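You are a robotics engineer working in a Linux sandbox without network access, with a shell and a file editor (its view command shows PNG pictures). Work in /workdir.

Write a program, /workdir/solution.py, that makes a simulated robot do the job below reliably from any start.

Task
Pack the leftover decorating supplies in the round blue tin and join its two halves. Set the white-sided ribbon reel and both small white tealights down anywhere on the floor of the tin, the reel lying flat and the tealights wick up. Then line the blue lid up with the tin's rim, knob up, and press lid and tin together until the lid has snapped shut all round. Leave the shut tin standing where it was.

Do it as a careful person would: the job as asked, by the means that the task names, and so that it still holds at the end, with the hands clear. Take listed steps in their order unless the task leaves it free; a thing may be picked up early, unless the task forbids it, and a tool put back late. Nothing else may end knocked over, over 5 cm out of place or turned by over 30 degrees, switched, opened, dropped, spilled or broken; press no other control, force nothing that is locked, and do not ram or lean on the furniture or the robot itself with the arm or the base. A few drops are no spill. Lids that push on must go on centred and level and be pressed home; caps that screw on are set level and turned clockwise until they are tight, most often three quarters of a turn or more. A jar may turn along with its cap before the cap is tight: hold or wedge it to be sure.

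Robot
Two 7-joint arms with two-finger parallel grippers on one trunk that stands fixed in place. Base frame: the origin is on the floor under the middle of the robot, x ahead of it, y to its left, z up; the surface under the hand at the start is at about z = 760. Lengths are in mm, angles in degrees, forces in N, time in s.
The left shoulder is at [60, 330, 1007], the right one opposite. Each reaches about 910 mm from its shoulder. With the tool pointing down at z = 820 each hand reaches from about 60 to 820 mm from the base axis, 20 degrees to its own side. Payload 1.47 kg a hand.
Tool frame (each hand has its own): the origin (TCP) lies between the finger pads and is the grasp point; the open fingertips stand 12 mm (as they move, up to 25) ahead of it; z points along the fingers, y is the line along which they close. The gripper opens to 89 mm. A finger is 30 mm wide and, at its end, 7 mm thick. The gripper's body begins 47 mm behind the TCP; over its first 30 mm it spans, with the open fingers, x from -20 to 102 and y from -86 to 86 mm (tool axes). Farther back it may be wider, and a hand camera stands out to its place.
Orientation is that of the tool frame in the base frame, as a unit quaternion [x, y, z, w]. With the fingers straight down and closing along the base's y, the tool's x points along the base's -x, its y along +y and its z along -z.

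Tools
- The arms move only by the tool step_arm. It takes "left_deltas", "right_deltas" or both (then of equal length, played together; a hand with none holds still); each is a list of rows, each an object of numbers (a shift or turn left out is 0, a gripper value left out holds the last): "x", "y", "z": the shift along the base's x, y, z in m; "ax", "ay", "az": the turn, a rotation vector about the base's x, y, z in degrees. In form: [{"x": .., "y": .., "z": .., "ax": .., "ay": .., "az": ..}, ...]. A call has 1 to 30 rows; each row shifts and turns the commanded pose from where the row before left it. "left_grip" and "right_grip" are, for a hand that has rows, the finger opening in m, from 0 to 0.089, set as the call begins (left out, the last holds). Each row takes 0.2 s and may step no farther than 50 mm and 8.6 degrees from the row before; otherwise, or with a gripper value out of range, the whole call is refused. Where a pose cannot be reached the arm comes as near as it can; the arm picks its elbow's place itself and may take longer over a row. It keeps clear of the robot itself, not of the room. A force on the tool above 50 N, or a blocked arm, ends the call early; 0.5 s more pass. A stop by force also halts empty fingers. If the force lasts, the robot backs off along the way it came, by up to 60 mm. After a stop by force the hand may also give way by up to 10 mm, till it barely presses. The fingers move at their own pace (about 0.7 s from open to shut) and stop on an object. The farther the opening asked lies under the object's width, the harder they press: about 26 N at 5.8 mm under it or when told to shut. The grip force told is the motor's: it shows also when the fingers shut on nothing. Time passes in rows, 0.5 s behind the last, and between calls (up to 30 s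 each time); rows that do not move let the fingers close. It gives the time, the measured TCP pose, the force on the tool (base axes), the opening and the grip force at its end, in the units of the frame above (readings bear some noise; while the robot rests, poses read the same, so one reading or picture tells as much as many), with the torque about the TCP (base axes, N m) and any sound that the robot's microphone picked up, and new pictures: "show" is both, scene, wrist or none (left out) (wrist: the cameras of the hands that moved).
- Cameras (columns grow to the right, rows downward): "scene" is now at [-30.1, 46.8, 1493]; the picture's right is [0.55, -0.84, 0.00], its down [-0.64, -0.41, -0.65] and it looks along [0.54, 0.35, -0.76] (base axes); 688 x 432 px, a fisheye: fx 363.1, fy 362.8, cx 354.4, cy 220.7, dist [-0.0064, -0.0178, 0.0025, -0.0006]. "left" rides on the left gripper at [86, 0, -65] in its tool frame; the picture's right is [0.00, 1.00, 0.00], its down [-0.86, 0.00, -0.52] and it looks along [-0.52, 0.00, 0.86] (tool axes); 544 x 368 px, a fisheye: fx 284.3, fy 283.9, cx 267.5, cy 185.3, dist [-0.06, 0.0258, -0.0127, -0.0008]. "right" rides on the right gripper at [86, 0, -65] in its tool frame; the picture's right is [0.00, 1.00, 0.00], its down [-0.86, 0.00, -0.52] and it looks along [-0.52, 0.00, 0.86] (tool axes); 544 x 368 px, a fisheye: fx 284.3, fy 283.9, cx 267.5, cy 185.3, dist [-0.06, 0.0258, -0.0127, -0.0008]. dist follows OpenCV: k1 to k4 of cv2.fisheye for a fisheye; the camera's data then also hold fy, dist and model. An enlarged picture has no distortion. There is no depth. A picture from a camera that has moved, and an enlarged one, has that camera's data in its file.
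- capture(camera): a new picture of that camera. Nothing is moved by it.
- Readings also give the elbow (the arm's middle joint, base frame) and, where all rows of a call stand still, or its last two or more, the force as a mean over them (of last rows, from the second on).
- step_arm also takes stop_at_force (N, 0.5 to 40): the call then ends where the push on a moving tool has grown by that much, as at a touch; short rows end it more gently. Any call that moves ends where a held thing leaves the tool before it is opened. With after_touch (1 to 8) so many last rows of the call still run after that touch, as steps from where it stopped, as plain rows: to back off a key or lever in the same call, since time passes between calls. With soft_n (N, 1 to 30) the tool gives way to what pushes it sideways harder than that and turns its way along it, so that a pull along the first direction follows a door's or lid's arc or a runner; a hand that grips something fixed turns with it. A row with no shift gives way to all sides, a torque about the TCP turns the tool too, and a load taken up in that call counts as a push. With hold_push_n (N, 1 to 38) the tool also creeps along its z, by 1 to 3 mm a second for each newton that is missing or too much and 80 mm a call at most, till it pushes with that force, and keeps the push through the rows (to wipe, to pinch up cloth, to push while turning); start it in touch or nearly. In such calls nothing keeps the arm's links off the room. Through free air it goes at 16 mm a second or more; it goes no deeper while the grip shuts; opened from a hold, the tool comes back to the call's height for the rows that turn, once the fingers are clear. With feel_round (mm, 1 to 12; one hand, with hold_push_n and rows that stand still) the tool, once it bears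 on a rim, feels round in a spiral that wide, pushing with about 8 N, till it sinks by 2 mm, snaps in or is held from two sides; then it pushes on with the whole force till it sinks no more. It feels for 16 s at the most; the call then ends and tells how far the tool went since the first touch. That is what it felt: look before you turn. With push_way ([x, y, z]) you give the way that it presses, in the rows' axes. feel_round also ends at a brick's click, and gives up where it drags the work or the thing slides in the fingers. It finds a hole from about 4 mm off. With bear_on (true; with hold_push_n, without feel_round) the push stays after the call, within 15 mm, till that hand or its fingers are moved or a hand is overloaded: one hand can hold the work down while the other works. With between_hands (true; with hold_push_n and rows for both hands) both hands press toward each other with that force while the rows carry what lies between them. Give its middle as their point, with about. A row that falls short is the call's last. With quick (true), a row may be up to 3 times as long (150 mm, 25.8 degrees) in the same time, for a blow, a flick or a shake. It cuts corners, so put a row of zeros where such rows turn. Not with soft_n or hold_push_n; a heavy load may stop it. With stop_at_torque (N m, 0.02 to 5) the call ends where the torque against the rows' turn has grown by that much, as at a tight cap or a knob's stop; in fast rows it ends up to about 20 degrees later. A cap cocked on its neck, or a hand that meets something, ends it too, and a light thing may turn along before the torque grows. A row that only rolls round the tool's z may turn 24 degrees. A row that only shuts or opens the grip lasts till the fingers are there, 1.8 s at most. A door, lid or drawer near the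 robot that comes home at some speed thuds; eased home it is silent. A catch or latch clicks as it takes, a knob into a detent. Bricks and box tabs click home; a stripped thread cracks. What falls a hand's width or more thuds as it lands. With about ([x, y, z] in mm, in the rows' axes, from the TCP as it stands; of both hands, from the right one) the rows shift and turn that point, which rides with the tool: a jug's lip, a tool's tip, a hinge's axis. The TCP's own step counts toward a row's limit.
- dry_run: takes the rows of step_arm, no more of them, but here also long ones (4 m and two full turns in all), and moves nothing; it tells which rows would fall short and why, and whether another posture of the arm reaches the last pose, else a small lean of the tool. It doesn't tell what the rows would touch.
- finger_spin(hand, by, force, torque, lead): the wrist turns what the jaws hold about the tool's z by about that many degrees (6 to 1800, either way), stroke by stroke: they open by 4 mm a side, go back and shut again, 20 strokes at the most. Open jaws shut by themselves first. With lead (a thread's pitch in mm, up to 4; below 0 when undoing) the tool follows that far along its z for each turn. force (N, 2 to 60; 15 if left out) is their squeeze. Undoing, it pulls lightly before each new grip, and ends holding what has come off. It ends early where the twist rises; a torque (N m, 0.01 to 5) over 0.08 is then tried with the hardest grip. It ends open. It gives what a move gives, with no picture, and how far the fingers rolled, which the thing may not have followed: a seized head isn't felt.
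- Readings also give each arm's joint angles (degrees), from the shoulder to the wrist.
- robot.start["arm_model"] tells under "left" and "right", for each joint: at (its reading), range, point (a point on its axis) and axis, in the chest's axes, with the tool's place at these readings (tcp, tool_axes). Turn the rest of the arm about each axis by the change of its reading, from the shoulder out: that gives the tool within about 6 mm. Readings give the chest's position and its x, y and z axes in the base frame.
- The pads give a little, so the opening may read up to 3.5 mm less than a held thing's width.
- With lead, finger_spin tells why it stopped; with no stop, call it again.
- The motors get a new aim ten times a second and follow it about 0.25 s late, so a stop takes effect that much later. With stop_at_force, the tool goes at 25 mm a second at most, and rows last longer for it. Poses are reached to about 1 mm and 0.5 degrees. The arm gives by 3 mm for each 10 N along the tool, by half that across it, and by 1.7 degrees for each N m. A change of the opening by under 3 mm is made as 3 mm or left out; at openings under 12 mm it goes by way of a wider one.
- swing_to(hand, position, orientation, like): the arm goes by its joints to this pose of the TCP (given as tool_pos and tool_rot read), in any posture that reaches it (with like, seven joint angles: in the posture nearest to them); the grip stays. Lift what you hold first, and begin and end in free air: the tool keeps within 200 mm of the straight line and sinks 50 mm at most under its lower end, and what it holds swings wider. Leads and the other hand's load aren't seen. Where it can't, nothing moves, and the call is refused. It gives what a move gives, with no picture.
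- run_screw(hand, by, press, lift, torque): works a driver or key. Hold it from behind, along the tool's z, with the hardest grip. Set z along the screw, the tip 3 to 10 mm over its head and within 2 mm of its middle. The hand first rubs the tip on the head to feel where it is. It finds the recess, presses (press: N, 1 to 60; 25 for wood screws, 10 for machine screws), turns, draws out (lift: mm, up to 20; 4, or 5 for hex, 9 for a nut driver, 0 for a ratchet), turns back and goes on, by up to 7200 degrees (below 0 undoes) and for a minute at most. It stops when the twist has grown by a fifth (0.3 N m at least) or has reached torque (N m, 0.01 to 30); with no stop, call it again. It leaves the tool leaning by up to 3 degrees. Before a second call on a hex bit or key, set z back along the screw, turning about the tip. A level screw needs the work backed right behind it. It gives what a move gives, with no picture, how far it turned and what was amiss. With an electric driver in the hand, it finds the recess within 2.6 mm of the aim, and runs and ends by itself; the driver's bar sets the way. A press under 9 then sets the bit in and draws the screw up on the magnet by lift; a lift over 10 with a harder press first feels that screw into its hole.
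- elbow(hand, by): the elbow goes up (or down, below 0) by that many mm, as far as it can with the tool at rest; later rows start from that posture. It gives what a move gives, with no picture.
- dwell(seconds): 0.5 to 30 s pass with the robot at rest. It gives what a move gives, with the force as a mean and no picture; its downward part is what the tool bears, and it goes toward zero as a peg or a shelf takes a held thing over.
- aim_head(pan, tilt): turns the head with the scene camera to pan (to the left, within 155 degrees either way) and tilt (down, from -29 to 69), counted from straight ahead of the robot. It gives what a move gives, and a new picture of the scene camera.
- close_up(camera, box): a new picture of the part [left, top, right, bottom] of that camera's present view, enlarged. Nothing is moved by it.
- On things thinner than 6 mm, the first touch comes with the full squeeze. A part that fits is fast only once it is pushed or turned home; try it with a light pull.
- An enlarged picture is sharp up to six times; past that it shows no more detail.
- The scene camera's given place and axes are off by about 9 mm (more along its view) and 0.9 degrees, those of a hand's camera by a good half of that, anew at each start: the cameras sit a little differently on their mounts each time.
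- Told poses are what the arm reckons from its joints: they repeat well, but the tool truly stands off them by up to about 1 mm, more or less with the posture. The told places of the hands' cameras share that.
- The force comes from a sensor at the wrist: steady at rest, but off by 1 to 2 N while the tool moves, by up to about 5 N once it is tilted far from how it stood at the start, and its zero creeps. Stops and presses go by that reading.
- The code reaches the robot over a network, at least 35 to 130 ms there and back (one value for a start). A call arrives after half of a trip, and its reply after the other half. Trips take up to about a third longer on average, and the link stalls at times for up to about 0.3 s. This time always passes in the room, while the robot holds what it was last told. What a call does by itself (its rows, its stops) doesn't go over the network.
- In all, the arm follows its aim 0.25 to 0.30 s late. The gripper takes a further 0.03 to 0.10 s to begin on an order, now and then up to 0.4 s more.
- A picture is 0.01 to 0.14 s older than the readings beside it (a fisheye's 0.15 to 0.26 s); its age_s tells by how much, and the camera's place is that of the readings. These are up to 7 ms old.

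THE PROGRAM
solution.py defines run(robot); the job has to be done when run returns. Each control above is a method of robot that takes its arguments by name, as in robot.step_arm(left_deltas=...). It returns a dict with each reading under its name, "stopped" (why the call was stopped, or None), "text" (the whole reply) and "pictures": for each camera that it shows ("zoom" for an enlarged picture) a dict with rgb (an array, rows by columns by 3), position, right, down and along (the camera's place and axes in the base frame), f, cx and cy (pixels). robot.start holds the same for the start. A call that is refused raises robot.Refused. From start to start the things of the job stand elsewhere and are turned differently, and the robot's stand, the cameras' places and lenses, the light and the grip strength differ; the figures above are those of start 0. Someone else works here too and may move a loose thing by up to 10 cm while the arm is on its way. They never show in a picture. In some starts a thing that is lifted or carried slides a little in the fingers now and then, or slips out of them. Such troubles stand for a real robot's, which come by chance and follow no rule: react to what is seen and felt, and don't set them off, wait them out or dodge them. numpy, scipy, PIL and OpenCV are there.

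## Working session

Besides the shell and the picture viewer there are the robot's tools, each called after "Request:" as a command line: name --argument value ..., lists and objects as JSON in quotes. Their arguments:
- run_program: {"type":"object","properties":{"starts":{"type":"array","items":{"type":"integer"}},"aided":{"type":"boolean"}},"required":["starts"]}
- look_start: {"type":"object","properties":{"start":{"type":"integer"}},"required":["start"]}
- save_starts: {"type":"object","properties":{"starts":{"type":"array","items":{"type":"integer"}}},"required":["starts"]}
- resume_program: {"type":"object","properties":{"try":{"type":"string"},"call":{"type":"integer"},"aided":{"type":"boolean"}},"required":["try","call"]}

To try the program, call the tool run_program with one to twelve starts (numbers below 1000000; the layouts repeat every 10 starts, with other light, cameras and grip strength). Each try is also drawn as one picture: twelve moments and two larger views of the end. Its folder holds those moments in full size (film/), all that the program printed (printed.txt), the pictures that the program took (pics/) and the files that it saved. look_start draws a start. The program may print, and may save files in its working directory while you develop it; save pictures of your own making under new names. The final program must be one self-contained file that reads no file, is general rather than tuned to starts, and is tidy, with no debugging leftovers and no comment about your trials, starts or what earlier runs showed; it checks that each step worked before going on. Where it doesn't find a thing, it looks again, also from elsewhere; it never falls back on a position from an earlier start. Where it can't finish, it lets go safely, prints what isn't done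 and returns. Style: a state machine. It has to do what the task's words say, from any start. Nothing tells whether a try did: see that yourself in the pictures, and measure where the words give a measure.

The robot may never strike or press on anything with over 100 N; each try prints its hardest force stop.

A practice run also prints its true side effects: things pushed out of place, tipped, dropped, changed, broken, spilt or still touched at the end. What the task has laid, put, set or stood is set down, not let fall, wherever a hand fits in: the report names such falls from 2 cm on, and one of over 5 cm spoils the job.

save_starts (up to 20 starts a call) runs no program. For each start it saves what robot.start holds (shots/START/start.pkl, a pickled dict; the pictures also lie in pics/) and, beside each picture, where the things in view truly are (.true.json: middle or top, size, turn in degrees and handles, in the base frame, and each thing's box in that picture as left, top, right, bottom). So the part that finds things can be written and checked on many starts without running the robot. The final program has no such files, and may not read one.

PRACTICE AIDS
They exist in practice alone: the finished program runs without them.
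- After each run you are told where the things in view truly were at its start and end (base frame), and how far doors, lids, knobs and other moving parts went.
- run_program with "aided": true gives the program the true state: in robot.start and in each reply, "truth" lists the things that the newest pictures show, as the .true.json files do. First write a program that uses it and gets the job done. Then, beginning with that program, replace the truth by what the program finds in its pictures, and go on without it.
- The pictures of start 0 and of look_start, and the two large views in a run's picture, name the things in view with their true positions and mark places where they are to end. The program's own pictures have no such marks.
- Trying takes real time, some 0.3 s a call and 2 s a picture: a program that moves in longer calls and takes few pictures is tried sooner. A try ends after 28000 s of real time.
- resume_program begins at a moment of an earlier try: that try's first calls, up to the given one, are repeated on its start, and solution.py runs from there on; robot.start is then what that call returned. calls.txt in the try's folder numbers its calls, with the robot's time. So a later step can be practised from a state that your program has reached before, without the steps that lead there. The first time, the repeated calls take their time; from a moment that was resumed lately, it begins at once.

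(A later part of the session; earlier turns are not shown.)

```bash
mkdir -p /workdir/src; cd /workdir; cat > src/vision.py <<'E'
from collections import namedtuple
from dataclasses import dataclass, field

import cv2
import numpy as np
from scipy.ndimage import gaussian_filter1d
from scipy.optimize import least_squares
from scipy.spatial.transform import Rotation

TABLE = 760.0
Shape = namedtuple("Shape", "name radius height")
TIN = Shape("tin", 83.0, 50.0)
LID = Shape("lid", 86.0, 13.0)
REEL = Shape("reel", 40.0, 22.0)
TEALIGHT = Shape("tealight", 19.0, 17.0)


def heading(degrees):
    """Unit vectors in the plane of the table."""
    angle = np.radians(degrees)
    return np.stack([np.cos(angle), np.sin(angle)], axis=-1)


def at_height(xy, z):
    xy = np.asarray(xy, float)[..., :2]
    return np.concatenate([xy, np.broadcast_to(z, xy.shape[:-1])[..., None]], axis=-1)


def apart(a, b):
    """Level distance between points."""
    return np.linalg.norm(np.asarray(a)[..., :2] - np.asarray(b)[..., :2], axis=-1)


class View:
    """A fisheye picture with its camera's pose, corrected by the camera's mounting error."""

    def __init__(self, picture, mount=None):
        self.rgb = picture["rgb"].astype(np.float32)
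        self.white = self.rgb.min(axis=2)
        self.blue = np.ascontiguousarray(self.rgb[..., 2])
        self.focal = np.array([picture["f"], picture.get("fy", picture["f"])])
        self.middle = np.array([picture["cx"], picture["cy"]])
        self.dist = picture.get("dist")
        self.told_place = np.array(picture["position"], float)
        axes = np.column_stack([picture["right"], picture["down"], picture["along"]])
        self.told_axes = Rotation.from_matrix(axes).as_matrix()
        self.remount(np.zeros(6) if mount is None else mount)

    def remount(self, mount):
        self.place = self.told_place + self.told_axes @ mount[:3]
        self.axes = self.told_axes @ Rotation.from_rotvec(mount[3:], degrees=True).as_matrix()

    def _bend(self, angle):
        if self.dist is None:
            return np.tan(np.minimum(angle, 1.5))
        k, square = self.dist, angle * angle
        return angle * (1 + square * (k[0] + square * (k[1] + square * (k[2] + square * k[3]))))

    def project(self, points):
        local = (points - self.place) @ self.axes
        off = np.hypot(local[..., 0], local[..., 1]) + 1e-9
        angle = np.arctan2(off, local[..., 2])
        pixels = self.middle + self.focal * local[..., :2] * (self._bend(angle) / off)[..., None]
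        return np.where((angle < 1.3)[..., None], pixels, -1000.0)

    def sample(self, image, points):
        """The image's values at points of the room (NaN outside the picture)."""
        pixels = self.project(points).astype(np.float32)
        pixels = pixels.reshape(points.shape[0], -1, 2)
        values = cv2.remap(image, pixels, None, cv2.INTER_LINEAR,
                           borderMode=cv2.BORDER_CONSTANT, borderValue=(np.nan,) * 3)
        return values.reshape(points.shape[:-1] + image.shape[2:])

    def to_camera(self, points):
        """Rays to points of the room, in the camera's own axes."""
        return (points - self.place) @ self.axes

    def on_plane(self, rays, z):
        rays = rays @ self.axes.T
        return self.place + rays * ((z - self.place[2]) / rays[..., 2])[..., None]

    def grain(self, point):
        """The size of a pixel at a point, in mm."""
        return np.linalg.norm(point - self.place) / self.focal[0]


def plan_grid(middle, half, step):
    line = np.arange(-half, half + step / 2, step)
    return np.stack(np.meshgrid(middle[0] + line, middle[1] + line, indexing="ij"), axis=-1)


@dataclass
class Sighting:
    """A round outline fitted in one picture."""
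    shape: Shape
    view: View
    centre: np.ndarray
    radius: float
    support: float
    rays: np.ndarray
    heights: np.ndarray


def trace_edge(view, image, ring, outward, reach):
    """Where the image darkens most going outward through each point of a ring, and how much."""
    grain = view.grain(ring.mean(axis=0))
    offsets = np.arange(-reach - 2 * grain, reach + 2 * grain, grain / 4)
    profile = view.sample(image, ring[:, None] + offsets[:, None] * outward[:, None])
    fall = -4 * gaussian_filter1d(profile, 2.5, axis=1, order=1, mode="nearest")
    fall = np.nan_to_num(fall)
    peak = (fall[:, 1:-1] >= fall[:, :-2]) & (fall[:, 1:-1] > fall[:, 2:]) & (np.abs(offsets[1:-1]) <= reach)
    index = 1 + np.argmax(np.where(peak, fall[:, 1:-1], -1), axis=1)
    rows = np.arange(len(ring))
    before, top, after = (fall[rows, index + k] for k in (-1, 0, 1))
    shift = np.clip(0.5 * (before - after) / np.minimum(before - 2 * top + after, -1e-6), -0.5, 0.5)
    return offsets[index] + shift * grain / 4, np.where(peak[rows, index - 1], top, 0)


def fit_outline(view, shape, centre, reach=6.0):
    """Fits the round top edge of a level thing near `centre`; for the lid, its whole outline."""
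    centre, radius = np.array(centre, float), shape.radius
    out = heading(np.arange(0, 360, 3.0 if radius > 50 else 5.0))
    image = view.blue if shape is LID else view.white
    grain = view.grain(centre)
    design = np.column_stack([out, np.ones(len(out))])
    for window in (reach + grain, 2.5 * grain, 1.5 * grain):
        ring = at_height(centre[:2] + radius * out, centre[2])
        if shape is LID:
            facing = ((view.place - ring)[:, :2] * out).sum(axis=1) > 0
            ring[facing, 2] -= shape.height
        offset, contrast = trace_edge(view, image, ring, at_height(out, 0.0), window)
        seen = contrast > 2.0
        if seen.sum() < 12:
            return None
        step = np.zeros(3)
        for scale in np.geomspace(window, 0.5 * grain, 8):
            weight = seen / (1 + ((offset - design @ step) / scale) ** 2) ** 2
            normal = design.T @ (design * weight[:, None]) + np.diag([1e-3, 1e-3, 0.5])
            step = np.linalg.solve(normal, design.T @ (weight * offset) + [0, 0, 0.5 * (shape.radius - radius)])
        good = seen & (np.abs(offset - design @ step) < 0.7 * grain + 0.1)
        centre[:2] += step[:2]
        radius += step[2]
    edge = (ring + at_height(out * offset[:, None], 0.0))[good]
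    return Sighting(shape, view, centre, radius, good.mean(), view.to_camera(edge), edge[:, 2])


def colours(view, centre, inner, outer):
    """The colours on a level ring round `centre`."""
    points = centre[:2] + np.linspace(inner, outer, 5)[:, None, None] * heading(np.arange(0, 360, 10.0))
    values = view.sample(view.rgb, at_height(points, centre[2])).reshape(-1, 3)
    values = values[~np.isnan(values[:, 0])]
    return values if len(values) else np.zeros((1, 3))


def blueness(rgb):
    return (rgb[..., 2] - rgb[..., 0]) / (rgb[..., 2] + rgb[..., 0] + 20)


def looks_right(sighting):
    """Tells the thing from other round things by its size and its face."""
    shape, view, centre = sighting.shape, sighting.view, sighting.centre
    if abs(sighting.radius - shape.radius) > 0.6 + 0.02 * shape.radius + 0.8 * view.grain(centre):
        return False
    face = colours(view, centre, 0.4 * shape.radius, 0.8 * shape.radius)
    blue = np.median(blueness(face))
    if shape is LID:
        return blue > 0.2
    low, usual = np.percentile(face.min(axis=1), [20, 50])
    if abs(blue) > 0.2 or usual < 40:
        return False
    if shape is REEL:
        return np.percentile(colours(view, centre, 2, 8).min(axis=1), 30) < 0.75 * usual
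    return shape is TIN or low > 0.7 * usual


def find(view, shape, middle, half, top=None, support=0.6):
    """All things of a shape in a square round `middle`, best first."""
    top = TABLE + shape.height if top is None else top
    step = 1.0 if shape is TEALIGHT else 2.0
    grid = plan_grid(middle, half + shape.radius + 6, step)
    image = view.sample(blueness(view.rgb) * 150 if shape is LID else view.white, at_height(grid, top))
    image = cv2.GaussianBlur(image, (5, 5), 1.0)
    slope = np.nan_to_num(np.stack(np.gradient(image), axis=-1))
    slope /= np.linalg.norm(slope, axis=-1, keepdims=True) + 1.5
    offsets = plan_grid((0, 0), step * np.ceil(shape.radius / step + 3), step)
    distance = np.linalg.norm(offsets, axis=-1) + 1e-6
    ring = np.exp(-0.5 * ((distance - shape.radius) / step) ** 2)
    kernel = -offsets * (ring / ring.sum() / distance)[..., None]
    score = sum(cv2.filter2D(slope[..., k], -1, kernel[..., k], borderType=cv2.BORDER_CONSTANT) for k in (0, 1))
    score[np.abs(grid - middle[:2]).max(axis=-1) > half] = 0
    found = []
    for _ in range(8):
        best = np.unravel_index(np.argmax(score), score.shape)
        if score[best] < 0.45 * support:
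            break
        score[apart(grid, grid[best]) < 0.5 * shape.radius] = 0
        sighting = fit_outline(view, shape, at_height(grid[best], top), 2 + 0.05 * shape.radius)
        if (sighting and sighting.support >= support and looks_right(sighting)
                and all(apart(sighting.centre, other.centre) > shape.radius for other in found)):
            found.append(sighting)
    return sorted(found, key=lambda sighting: -sighting.support)
E
cat > ev1.py <<'E'
import sys,pickle,json,time,numpy as np
sys.path.insert(0,'src'); from vision import *
N={'ribbon reel':REEL,'craft tin':TIN,'lid':LID,'tealight':TEALIGHT}
stat={}
for s in range(20):
    d=pickle.load(open(f'shots/{s}/start.pkl','rb'))
    T={}
    for c in d['pictures']:
        for t in json.load(open(f'shots/{s}/pics/000_{c}.true.json'))['things']:
            if t['name'] in N and 'centre' in t: T[tuple(t['centre'][:2])]=N[t['name']]
    got={k:'' for k in T}; t0=time.time()
    for c,p in d['pictures'].items():
        v=View(p)
        for sh in N.values():
            for f in find(v,sh,np.array([550,50.]),520):
                m=[k for k in T if T[k] is sh and apart(k,f.centre)<30]
                if m: got[m[0]]+=f'{c[0]}{int(f.support*10)}'
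                else: print('  FALSE',s,c,sh.name,f.centre.round(),round(f.radius,1),round(f.support,2))
    print(s,round(time.time()-t0,1),' '.join(f'{T[k].name[:3]}:{g}' for k,g in sorted(got.items(),key=lambda x:T[x[0]].name)))
E
python3 ev1.py
```

```text
  FALSE 0 scene tealight [869. 168. 777.] 18.0 0.61
  FALSE 0 right tealight [1064. -174.  777.] 19.0 0.69
0 3.1 lid:s7r9l6 ree:s9l9 tea:s10r10l10 tea:s10r10l10 tin:s9r9l9
  FALSE 1 scene tealight [1023. -159.  777.] 15.5 0.68
  FALSE 1 scene tealight [1012.  570.  777.] 21.3 0.65
1 2.9 lid:s7r9 ree:s9r9 tea:s10r9l10 tea:s10r9l10 tin:s9r9l9
  FALSE 2 scene tealight [1056. -168.  777.] 20.2 0.72
  FALSE 2 scene tealight [818. 571. 777.] 18.6 0.61
  FALSE 2 left tealight [1034.  262.  777.] 17.4 0.64
  FALSE 2 left tealight [ 775. -331.  777.] 19.2 0.64
2 2.9 lid:s6r7l9 ree:s9r9l9 tea:s9r10l10 tea:s10r10l10 tin:s8r9l9
  FALSE 3 scene tealight [1034.  179.  777.] 17.5 0.76
3 2.8 lid:s7l8 ree:s8r9l9 tea:s9r9l10 tea:s9r10 tin:s8r9l8
  FALSE 4 scene tealight [700. 446. 777.] 15.7 0.71
  FALSE 4 left tealight [990. 477. 777.] 20.2 0.61
4 2.8 lid:s7 ree:s9l9 tea:s10r6l10 tea:s10r10 tin:s8l8
  FALSE 5 scene lid [ 541. -253.  773.] 85.9 0.82
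  FALSE 5 scene tealight [933.  87. 777.] 17.2 0.72
  FALSE 5 scene tealight [1074. -203.  777.] 16.0 0.67
  FALSE 5 scene tealight [ 821. -455.  777.] 18.1 0.62
5 2.8 lid:r7 ree:s8r9l9 tea:s10r10l10 tea:s10r10l9 tin:s8r9
  FALSE 6 right tealight [855.  -4. 777.] 16.5 0.76
6 2.9 lid:s6r6l9 ree:s9r9l9 tea:s10r10l9 tea:s9r10l10 tin:s9r9l10
  FALSE 7 scene tealight [1069.  -94.  777.] 18.7 0.61
7 2.8 lid:s6r7l7 ree:s9r9l9 tea:s10r10l10 tea:s9r10l10 tin:s9r9l9
  FALSE 8 scene tealight [1022.  344.  777.] 19.3 0.65
8 2.9 lid:r6l9 ree:s9r9l9 tea:s10r10l10 tea:r10l10 tin:s9r9l9
  FALSE 9 scene tealight [ 773. -439.  777.] 18.9 0.72
  FALSE 9 right tealight [811.  -2. 777.] 19.1 0.65
9 2.9 lid:s7r7l6 ree:s9r9l10 tea:s10r9l10 tea:s10r10l10 tin:s9r9l9
  FALSE 10 scene tealight [1061.  -67.  777.] 19.2 0.69
  FALSE 10 right tealight [1069. -176.  777.] 18.7 0.68
10 3.0 lid:s6r7l7 ree:s9r7l9 tea:s10r9l10 tea:s9r9l10 tin:s8r9l9
  FALSE 11 scene tealight [1061.  298.  777.] 19.3 0.68
  FALSE 11 scene tealight [ 793. -360.  777.] 20.9 0.65
11 3.3 lid:s6r6l7 ree:s9r9l10 tea:s9r10l10 tea:s9r10l10 tin:s8r9l9
  FALSE 12 scene tealight [ 843. -348.  777.] 18.9 0.74
12 3.3 lid:s6r7 ree:s7r9l9 tea:s10r10l10 tea:s10r9l9 tin:s9r9l9
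  FALSE 13 scene lid [ 508. -270.  773.] 87.5 0.78
  FALSE 13 scene tealight [1008. -465.  777.] 18.4 0.61
13 3.1 lid:r7l6 ree:s9r9l10 tea:s9r9l10 tea:s10r10 tin:s8r9l8
14 3.0 lid:s6r6 ree:s9r10 tea:s10r10l10 tea:s10r10l10 tin:s8r9l9
  FALSE 15 scene tealight [853. -19. 777.] 17.8 0.72
15 3.2 lid:s7r7 ree:s9r9l10 tea:s10r9 tea:s10r10l10 tin:s9l7
  FALSE 16 scene tealight [ 874. -448.  777.] 19.3 0.75
  FALSE 16 left tealight [ 778. -401.  777.] 16.4 0.64
  FALSE 16 left tealight [1022.  101.  777.] 16.8 0.62
16 2.9 lid:s6r7l9 ree:s9r10l9 tea:s10r9l10 tea:r10l10 tin:s9r9l9
  FALSE 17 scene tealight [ 705. -379.  777.] 17.8 0.65
  FALSE 17 left tealight [936. 455. 777.] 16.0 0.61
17 2.9 lid:s7r6l8 ree:s9r9l9 tea:s9r10l9 tea:s10r10 tin:s9r9l9
  FALSE 18 scene tealight [894. -13. 777.] 16.2 0.75
  FALSE 18 scene tealight [ 930. -347.  777.] 15.5 0.62
  FALSE 18 left tealight [ 715. -296.  777.] 20.3 0.97
18 2.8 lid:s7r8 ree:s9r6l9 tea:s9r10l10 tea:r10 tin:s9r9
  FALSE 19 scene tealight [ 922. -308.  777.] 16.1 0.71
  FALSE 19 scene tealight [1038. -159.  777.] 15.6 0.69
  FALSE 19 scene tealight [664. 309. 777.] 17.5 0.65
  FALSE 19 left tealight [1050.  134.  777.] 15.9 0.61
19 2.8 lid:s7r8l6 ree:s9r9l10 tea:s10r9l10 tea:s10r10l10 tin:s9r9l10
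```

```bash
cd /workdir && ls && cat src/vision.py && cat lib0.py && cat ev1.py
```

```text
ev1.py
lib0.py
mont.py
pics
runs
shots
solution.py
src
start0
summ.py
v
from collections import namedtuple
from dataclasses import dataclass, field

import cv2
import numpy as np
from scipy.ndimage import gaussian_filter1d
from scipy.optimize import least_squares
from scipy.spatial.transform import Rotation

TABLE = 760.0
Shape = namedtuple("Shape", "name radius height")
TIN = Shape("tin", 83.0, 50.0)
LID = Shape("lid", 86.0, 13.0)
REEL = Shape("reel", 40.0, 22.0)
TEALIGHT = Shape("tealight", 19.0, 17.0)


def heading(degrees):
    """Unit vectors in the plane of the table."""
    angle = np.radians(degrees)
    return np.stack([np.cos(angle), np.sin(angle)], axis=-1)


def at_height(xy, z):
    xy = np.asarray(xy, float)[..., :2]
    return np.concatenate([xy, np.broadcast_to(z, xy.shape[:-1])[..., None]], axis=-1)


def apart(a, b):
    """Level distance between points."""
    return np.linalg.norm(np.asarray(a)[..., :2] - np.asarray(b)[..., :2], axis=-1)


class View:
    """A fisheye picture with its camera's pose, corrected by the camera's mounting error."""

    def __init__(self, picture, mount=None):
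        self.rgb = picture["rgb"].astype(np.float32)
        self.white = self.rgb.min(axis=2)
        self.blue = np.ascontiguousarray(self.rgb[..., 2])
        self.focal = np.array([picture["f"], picture.get("fy", picture["f"])])
        self.middle = np.array([picture["cx"], picture["cy"]])
        self.dist = picture.get("dist")
        self.told_place = np.array(picture["position"], float)
        axes = np.column_stack([picture["right"], picture["down"], picture["along"]])
        self.told_axes = Rotation.from_matrix(axes).as_matrix()
        self.remount(np.zeros(6) if mount is None else mount)

    def remount(self, mount):
        self.place = self.told_place + self.told_axes @ mount[:3]
        self.axes = self.told_axes @ Rotation.from_rotvec(mount[3:], degrees=True).as_matrix()

    def _bend(self, angle):
        if self.dist is None:
            return np.tan(np.minimum(angle, 1.5))
        k, square = self.dist, angle * angle
        return angle * (1 + square * (k[0] + square * (k[1] + square * (k[2] + square * k[3]))))

    def project(self, points):
        local = (points - self.place) @ self.axes
        off = np.hypot(local[..., 0], local[..., 1]) + 1e-9
        angle = np.arctan2(off, local[..., 2])
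        pixels = self.middle + self.focal * local[..., :2] * (self._bend(angle) / off)[..., None]
        return np.where((angle < 1.3)[..., None], pixels, -1000.0)

    def sample(self, image, points):
        """The image's values at points of the room (NaN outside the picture)."""
        pixels = self.project(points).astype(np.float32)
        pixels = pixels.reshape(points.shape[0], -1, 2)
        values = cv2.remap(image, pixels, None, cv2.INTER_LINEAR,
                           borderMode=cv2.BORDER_CONSTANT, borderValue=(np.nan,) * 3)
        return values.reshape(points.shape[:-1] + image.shape[2:])

    def to_camera(self, points):
        """Rays to points of the room, in the camera's own axes."""
        return (points - self.place) @ self.axes

    def on_plane(self, rays, z):
        rays = rays @ self.axes.T
        return self.place + rays * ((z - self.place[2]) / rays[..., 2])[..., None]

    def grain(self, point):
        """The size of a pixel at a point, in mm."""
        return np.linalg.norm(point - self.place) / self.focal[0]


def plan_grid(middle, half, step):
    line = np.arange(-half, half + step / 2, step)
    return np.stack(np.meshgrid(middle[0] + line, middle[1] + line, indexing="ij"), axis=-1)


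@dataclass
class Sighting:
    """A round outline fitted in one picture."""
    shape: Shape
    view: View
    centre: np.ndarray
    radius: float
    support: float
    rays: np.ndarray
    heights: np.ndarray


def trace_edge(view, image, ring, outward, reach):
    """Where the image darkens most going outward through each point of a ring, and how much."""
    grain = view.grain(ring.mean(axis=0))
    offsets = np.arange(-reach - 2 * grain, reach + 2 * grain, grain / 4)
    profile = view.sample(image, ring[:, None] + offsets[:, None] * outward[:, None])
    fall = -4 * gaussian_filter1d(profile, 2.5, axis=1, order=1, mode="nearest")
    fall = np.nan_to_num(fall)
    peak = (fall[:, 1:-1] >= fall[:, :-2]) & (fall[:, 1:-1] > fall[:, 2:]) & (np.abs(offsets[1:-1]) <= reach)
    index = 1 + np.argmax(np.where(peak, fall[:, 1:-1], -1), axis=1)
    rows = np.arange(len(ring))
    before, top, after = (fall[rows, index + k] for k in (-1, 0, 1))
    shift = np.clip(0.5 * (before - after) / np.minimum(before - 2 * top + after, -1e-6), -0.5, 0.5)
    return offsets[index] + shift * grain / 4, np.where(peak[rows, index - 1], top, 0)


def fit_outline(view, shape, centre, reach=6.0):
    """Fits the round top edge of a level thing near `centre`; for the lid, its whole outline."""
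    centre, radius = np.array(centre, float), shape.radius
    out = heading(np.arange(0, 360, 3.0 if radius > 50 else 5.0))
    image = view.blue if shape is LID else view.white
    grain = view.grain(centre)
    design = np.column_stack([out, np.ones(len(out))])
    for window in (reach + grain, 2.5 * grain, 1.5 * grain):
        ring = at_height(centre[:2] + radius * out, centre[2])
        if shape is LID:
            facing = ((view.place - ring)[:, :2] * out).sum(axis=1) > 0
            ring[facing, 2] -= shape.height
        offset, contrast = trace_edge(view, image, ring, at_height(out, 0.0), window)
        seen = contrast > 2.0
        if seen.sum() < 12:
            return None
        step = np.zeros(3)
        for scale in np.geomspace(window, 0.5 * grain, 8):
            weight = seen / (1 + ((offset - design @ step) / scale) ** 2) ** 2
            normal = design.T @ (design * weight[:, None]) + np.diag([1e-3, 1e-3, 0.5])
            step = np.linalg.solve(normal, design.T @ (weight * offset) + [0, 0, 0.5 * (shape.radius - radius)])
        good = seen & (np.abs(offset - design @ step) < 0.7 * grain + 0.1)
        centre[:2] += step[:2]
        radius += step[2]
    edge = (ring + at_height(out * offset[:, None], 0.0))[good]
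    return Sighting(shape, view, centre, radius, good.mean(), view.to_camera(edge), edge[:, 2])


def colours(view, centre, inner, outer):
    """The colours on a level ring round `centre`."""
    points = centre[:2] + np.linspace(inner, outer, 5)[:, None, None] * heading(np.arange(0, 360, 10.0))
    values = view.sample(view.rgb, at_height(points, centre[2])).reshape(-1, 3)
    values = values[~np.isnan(values[:, 0])]
    return values if len(values) else np.zeros((1, 3))


def blueness(rgb):
    return (rgb[..., 2] - rgb[..., 0]) / (rgb[..., 2] + rgb[..., 0] + 20)


def looks_right(sighting):
    """Tells the thing from other round things by its size and its face."""
    shape, view, centre = sighting.shape, sighting.view, sighting.centre
    if abs(sighting.radius - shape.radius) > 0.6 + 0.02 * shape.radius + 0.8 * view.grain(centre):
        return False
    face = colours(view, centre, 0.4 * shape.radius, 0.8 * shape.radius)
    blue = np.median(blueness(face))
    if shape is LID:
        return blue > 0.2
    low, usual = np.percentile(face.min(axis=1), [20, 50])
    if abs(blue) > 0.2 or usual < 40:
        return False
    if shape is REEL:
        return np.percentile(colours(view, centre, 2, 8).min(axis=1), 30) < 0.75 * usual
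    return shape is TIN or low > 0.7 * usual


def find(view, shape, middle, half, top=None, support=0.6):
    """All things of a shape in a square round `middle`, best first."""
    top = TABLE + shape.height if top is None else top
    step = 1.0 if shape is TEALIGHT else 2.0
    grid = plan_grid(middle, half + shape.radius + 6, step)
    image = view.sample(blueness(view.rgb) * 150 if shape is LID else view.white, at_height(grid, top))
    image = cv2.GaussianBlur(image, (5, 5), 1.0)
    slope = np.nan_to_num(np.stack(np.gradient(image), axis=-1))
    slope /= np.linalg.norm(slope, axis=-1, keepdims=True) + 1.5
    offsets = plan_grid((0, 0), step * np.ceil(shape.radius / step + 3), step)
    distance = np.linalg.norm(offsets, axis=-1) + 1e-6
    ring = np.exp(-0.5 * ((distance - shape.radius) / step) ** 2)
    kernel = -offsets * (ring / ring.sum() / distance)[..., None]
    score = sum(cv2.filter2D(slope[..., k], -1, kernel[..., k], borderType=cv2.BORDER_CONSTANT) for k in (0, 1))
    score[np.abs(grid - middle[:2]).max(axis=-1) > half] = 0
    found = []
    for _ in range(8):
        best = np.unravel_index(np.argmax(score), score.shape)
        if score[best] < 0.45 * support:
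            break
        score[apart(grid, grid[best]) < 0.5 * shape.radius] = 0
        sighting = fit_outline(view, shape, at_height(grid[best], top), 2 + 0.05 * shape.radius)
        if (sighting and sighting.support >= support and looks_right(sighting)
                and all(apart(sighting.centre, other.centre) > shape.radius for other in found)):
            found.append(sighting)
    return sorted(found, key=lambda sighting: -sighting.support)
import numpy as np, pickle, cv2
from scipy.spatial.transform import Rotation as Rot
DOWN=Rot.from_quat([0,1,0,0])
def down(yaw): return Rot.from_euler('z',yaw,degrees=True)*DOWN
class B:
    def __init__(s,robot): s.r=robot; s.last=robot.start; s.n=0
    def pos(s,h): return np.array(s.last[h+'_tool_pos'])
    def rot(s,h): return Rot.from_quat(s.last[h+'_tool_rot'])
    def rows(s,h,p,R=None,step=30,astep=7):
        d=np.array(p,float)-s.pos(h)
        rv=np.zeros(3) if R is None else (R*s.rot(h).inv()).as_rotvec(degrees=True)
        n=int(max(1,np.ceil(np.linalg.norm(d)/step),np.ceil(np.linalg.norm(rv)/astep)))
        return [dict(x=d[0]/n/1e3,y=d[1]/n/1e3,z=d[2]/n/1e3,ax=rv[0]/n,ay=rv[1]/n,az=rv[2]/n)]*n
    def step(s,h,rows,grip=None,**k):
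        if grip is not None: k[h+'_grip']=grip/1e3
        for i in range(0,len(rows),30):
            s.last=s.r.step_arm(**{h+'_deltas':rows[i:i+30]},**k)
        L=s.last
        print(f"t={L['time']} {h} pos={L[h+'_tool_pos']} rot={L[h+'_tool_rot']} F={L[h+'_ft_force']} M={L[h+'_moment']} w={L[h+'_grip_width']} gf={L[h+'_grip_force']} stop={L['stopped']}")
        return L
    def move(s,h,p,R=None,grip=None,step=30,**k): return s.step(h,s.rows(h,p,R,step),grip,**k)
    def grip(s,h,w): return s.step(h,[{}]*4,w)
    def save(s,name,r):
        pickle.dump(dict(r),open(name+'.pkl','wb'))
        for c,p in r['pictures'].items(): cv2.imwrite(f'{name}_{c}.png',p['rgb'][...,::-1])
    def cap(s,c,name):
        r=s.r.capture(camera=c); s.save(name,r); return r
    def zoom(s,c,box,name):
        r=s.r.close_up(camera=c,box=box); s.save(name,r); return r
def px(p,P):
    d=np.array(P,float)-p['position']; x,y,z=d@p['right'],d@p['down'],d@p['along']
    r=np.hypot(x,y); th=np.arctan2(r,z); k=p['dist']
    t=th*(1+k[0]*th**2+k[1]*th**4+k[2]*th**6+k[3]*th**8)
    return np.array([p['cx']+p['f']*t*x/r,p['cy']+p['fy']*t*y/r])
def zoomat(b,c,P,half,name):
    p=b.r.capture(camera=c)['pictures'][c]; u=px(p,P)
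    H,W=p['rgb'].shape[:2]
    box=[int(max(0,u[0]-half)),int(max(0,u[1]-half)),int(min(W,u[0]+half)),int(min(H,u[1]+half))]
    return b.zoom(c,box,name)
def truth(r,*names):
    t=r['truth']
    t=t['things'] if isinstance(t,dict) else t
    for x in t:
        if x['name'] in names and 'centre' in x: print('   TRUE',{k:v for k,v in x.items() if k not in('box','size')})
def extra(L):
    std=('time','tool_pos','tool_rot','ft_force','moment','grip_width','grip_force','joint angles','elbow','chest','head pan','joints allow')
    for l in L['text'].split('\n'):
        if not any(s in l.split(':')[0] for s in std): print('   >>',l[:300])
def things(r,name):
    t=r['truth']
    t=t['things'] if isinstance(t,dict) else t
    return [x for x in t if x['name']==name and 'centre' in x]
def tipof(w): return 55*np.sqrt(1-((w/2-9)/55)**2)-29.9
import sys,pickle,json,time,numpy as np
sys.path.insert(0,'src'); from vision import *
N={'ribbon reel':REEL,'craft tin':TIN,'lid':LID,'tealight':TEALIGHT}
stat={}
for s in range(20):
    d=pickle.load(open(f'shots/{s}/start.pkl','rb'))
    T={}
    for c in d['pictures']:
        for t in json.load(open(f'shots/{s}/pics/000_{c}.true.json'))['things']:
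            if t['name'] in N and 'centre' in t: T[tuple(t['centre'][:2])]=N[t['name']]
    got={k:'' for k in T}; t0=time.time()
    for c,p in d['pictures'].items():
        v=View(p)
        for sh in N.values():
            for f in find(v,sh,np.array([550,50.]),520):
                m=[k for k in T if T[k] is sh and apart(k,f.centre)<30]
                if m: got[m[0]]+=f'{c[0]}{int(f.support*10)}'
                else: print('  FALSE',s,c,sh.name,f.centre.round(),round(f.radius,1),round(f.support,2))
    print(s,round(time.time()-t0,1),' '.join(f'{T[k].name[:3]}:{g}' for k,g in sorted(got.items(),key=lambda x:T[x[0]].name)))
```

```bash
cd /workdir && cat solution.py && cat summ.py && cat mont.py && python summ.py 0
```

```text
import numpy as np, pickle, cv2
from scipy.spatial.transform import Rotation as Rot
DOWN=Rot.from_quat([0,1,0,0])
def down(yaw): return Rot.from_euler('z',yaw,degrees=True)*DOWN
class B:
    def __init__(s,robot): s.r=robot; s.last=robot.start; s.n=0
    def pos(s,h): return np.array(s.last[h+'_tool_pos'])
    def rot(s,h): return Rot.from_quat(s.last[h+'_tool_rot'])
    def rows(s,h,p,R=None,step=30,astep=7):
        d=np.array(p,float)-s.pos(h)
        rv=np.zeros(3) if R is None else (R*s.rot(h).inv()).as_rotvec(degrees=True)
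        n=int(max(1,np.ceil(np.linalg.norm(d)/step),np.ceil(np.linalg.norm(rv)/astep)))
        return [dict(x=d[0]/n/1e3,y=d[1]/n/1e3,z=d[2]/n/1e3,ax=rv[0]/n,ay=rv[1]/n,az=rv[2]/n)]*n
    def step(s,h,rows,grip=None,**k):
        if grip is not None: k[h+'_grip']=grip/1e3
        for i in range(0,len(rows),30):
            s.last=s.r.step_arm(**{h+'_deltas':rows[i:i+30]},**k)
        L=s.last
        print(f"t={L['time']} {h} pos={L[h+'_tool_pos']} rot={L[h+'_tool_rot']} F={L[h+'_ft_force']} M={L[h+'_moment']} w={L[h+'_grip_width']} gf={L[h+'_grip_force']} stop={L['stopped']}")
        return L
    def move(s,h,p,R=None,grip=None,step=30,**k): return s.step(h,s.rows(h,p,R,step),grip,**k)
    def grip(s,h,w): return s.step(h,[{}]*4,w)
    def save(s,name,r):
        pickle.dump(dict(r),open(name+'.pkl','wb'))
        for c,p in r['pictures'].items(): cv2.imwrite(f'{name}_{c}.png',p['rgb'][...,::-1])
    def cap(s,c,name):
        r=s.r.capture(camera=c); s.save(name,r); return r
    def zoom(s,c,box,name):
        r=s.r.close_up(camera=c,box=box); s.save(name,r); return r
def px(p,P):
    d=np.array(P,float)-p['position']; x,y,z=d@p['right'],d@p['down'],d@p['along']
    r=np.hypot(x,y); th=np.arctan2(r,z); k=p['dist']
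    t=th*(1+k[0]*th**2+k[1]*th**4+k[2]*th**6+k[3]*th**8)
    return np.array([p['cx']+p['f']*t*x/r,p['cy']+p['fy']*t*y/r])
def zoomat(b,c,P,half,name):
    p=b.r.capture(camera=c)['pictures'][c]; u=px(p,P)
    H,W=p['rgb'].shape[:2]
    box=[int(max(0,u[0]-half)),int(max(0,u[1]-half)),int(min(W,u[0]+half)),int(min(H,u[1]+half))]
    return b.zoom(c,box,name)
def truth(r,*names):
    t=r['truth']
    t=t['things'] if isinstance(t,dict) else t
    for x in t:
        if x['name'] in names and 'centre' in x: print('   TRUE',{k:v for k,v in x.items() if k not in('box','size')})
def extra(L):
    std=('time','tool_pos','tool_rot','ft_force','moment','grip_width','grip_force','joint angles','elbow','chest','head pan','joints allow')
    for l in L['text'].split('\n'):
        if not any(s in l.split(':')[0] for s in std): print('   >>',l[:300])
def things(r,name):
    t=r['truth']
    t=t['things'] if isinstance(t,dict) else t
    return [x for x in t if x['name']==name and 'centre' in x]
def tipof(w): return 55*np.sqrt(1-((w/2-9)/55)**2)-29.9
SH={'left':np.array([60,330.]),'right':np.array([60,-330.])}; SG={'left':1,'right':-1}
def az(h,p): d=np.array(p[:2])-SH[h]; return np.degrees(np.arctan2(d[1],d[0]))
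def run(robot):
    b=B(robot); yawnow={'left':0,'right':0}; data=[]
    T={}
    for c in ('ribbon reel','craft tin','lid','tealight'):
        T[c]=[np.array(t['centre'][:2]) for t in things(robot.start,c)]
    def go(h,p,yaw):
        p0=b.pos(h); y0=yawnow[h]; n=int(max(1,np.ceil(np.linalg.norm(np.array(p)-p0)/35),np.ceil(abs(yaw-y0)/8)))
        rows=[]; R=b.rot(h)
        for i in range(1,n+1):
            R1=down(y0+(yaw-y0)*i/n); rv=(R1*R.inv()).as_rotvec(degrees=True); R=R1; d=(np.array(p)-p0)/n/1e3
            rows.append(dict(x=d[0],y=d[1],z=d[2],ax=rv[0],ay=rv[1],az=rv[2]))
        b.step(h,rows+[{}]*2); yawnow[h]=yaw
        print('    want',np.round(p),round(yaw),b.last[h+'_joint angles'])
    def shot(h,tag):
        r=robot.capture(camera=h); data.append(dict(tag=tag,hand=h,pic=r['pictures'][h],truth=r['truth'],pos=b.pos(h),rot=b.last[h+'_tool_rot'],w=b.last[h+'_grip_width']))
    park={'left':[330,420,1000],'right':[330,-420,1000]}
    tin=T['craft tin'][0]
    go('right',park['right'],-35)
    for h in ('left','right'):
        a=az(h,tin)
        for rel,z in ((20,1000),(20,870),(65,940),(110,870),(155,1000),(200,870)):
            go(h,[*tin,z],a+SG[h]*rel); shot(h,'cal')
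        go(h,[*tin,950],a+SG[h]*20)
        for t in T['tealight']:
            if (t[1]>0)==(h=='left'):
                a=az(h,t); u=np.array([np.cos(np.radians(a)),np.sin(np.radians(a))]); v=np.array([-u[1],u[0]])
                c=SH[h]+u*min(np.linalg.norm(t-SH[h])+20,670)
                for f,l in ((0,0),(-40,45),(-80,0),(-40,-45)):
                    go(h,[*(c+f*u+l*v),930],a+SG[h]*20); shot(h,'scan%d_%d'%tuple(t))
        if h=='right':
            l=T['lid'][0]; a=az(h,l)
            go(h,[*l,940],a-20); shot(h,'lid')
            go(h,[*l,850],a-20); shot(h,'lid')
            go(h,[*l,940],a-20)
            go(h,[*tin,940],az(h,tin)-20)
            go(h,[*tin,844],az(h,tin)-20); shot(h,'tinlow')
            go(h,[*tin,940],az(h,tin)-20)
        else:
            l=T['ribbon reel'][0]; a=az(h,l)
            go(h,[*l,940],a+20); shot(h,'reel')
            go(h,[*l,850],a+20); shot(h,'reel')
            go(h,[*l,940],a+20)
        go(h,park[h],35*SG[h])
    r=robot.dry_run(left_deltas=[dict(x=.7)]); print({k:v for k,v in r.items() if k!='truth'})
    r=robot.dry_run(left_deltas=[dict(x=.07)]); print({k:v for k,v in r.items() if k!='truth'})
    pickle.dump(data,open('data.pkl','wb'))
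import json,pickle,sys
for s in map(int,sys.argv[1:]):
    d=pickle.load(open(f'shots/{s}/start.pkl','rb'))
    print('==',s,d['left_tool_pos'],d['left_tool_rot'],d['right_tool_pos'],d['right_tool_rot'],d['head pan, tilt'],d['chest position'],d['pictures']['scene']['position'])
    seen={}
    for c in ['scene','left','right']:
        for t in json.load(open(f'shots/{s}/pics/000_{c}.true.json'))['things']:
            key=(t['name'],tuple(t.get('centre',t.get('top'))))
            seen.setdefault(key,[t,''])[1]+=c[0]
    for k,(t,c) in sorted(seen.items()):
        if 'top' in t: continue
        print('   ',c,k,t.get('size'),t.get('yaw'),t.get('tilt'),t.get('foot_top_z'),t.get('handles',''))
import sys,cv2,numpy as np
def mont(files,cols,out,scale=1):
    ims=[cv2.imread(f) if isinstance(f,str) else f for f in files]
    h=max(i.shape[0] for i in ims); w=max(i.shape[1] for i in ims)
    rows=(len(ims)+cols-1)//cols
    M=np.zeros((rows*h,cols*w,3),np.uint8)
    for k,i in enumerate(ims):
        M[k//cols*h:k//cols*h+i.shape[0],k%cols*w:k%cols*w+i.shape[1]]=i
    if scale!=1: M=cv2.resize(M,None,fx=scale,fy=scale,interpolation=cv2.INTER_AREA if scale<1 else cv2.INTER_CUBIC)
    cv2.imwrite(out,M)
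if __name__=='__main__':
    mont(sys.argv[4:],int(sys.argv[2]),sys.argv[1],float(sys.argv[3]))
== 0 [376.1, 269.8, 1091.1] [0.0, 1.0, 0.001, 0.0] [446.6, -121.1, 1059.5] [0.0, 1.0, 0.0, 0.0] [33.1, 49.5] [0.0, 0.0, 1006.9] [ -30.1   46.8 1493. ]
    slr ('craft tin', (495.0, 60.0, 785.0)) [166.0, 166.0, 50.0] -82.0 0 [760.0, 810.0] 
    slr ('lid', (460.0, -140.0, 777.0)) [172.0, 172.0, 34.0] -90.0 0 [760.0, 794.0] [[460.0, -140.0, 789.0]]
    slr ('ribbon reel', (361.0, 430.0, 771.0)) [80.0, 80.0, 22.0] 94.0 0 [760.0, 782.0] 
    slr ('table tripod', (664.0, -116.0, 827.0)) [34.0, 34.0, 58.0] 8.0 0 [798.0, 856.0] 
    slr ('tealight', (534.0, 462.0, 768.0)) [38.0, 38.0, 17.0] -170.0 0 [760.0, 777.0] 
    slr ('tealight', (598.0, -88.0, 768.0)) [38.0, 38.0, 17.0] -87.0 0 [760.0, 777.0] 
    slr ('tripod leg', (621.0, -59.0, 786.0)) None None None None 
    slr ('tripod leg', (637.0, -182.0, 786.0)) None None None None 
    slr ('tripod leg', (736.0, -106.0, 786.0)) None None None None 
```

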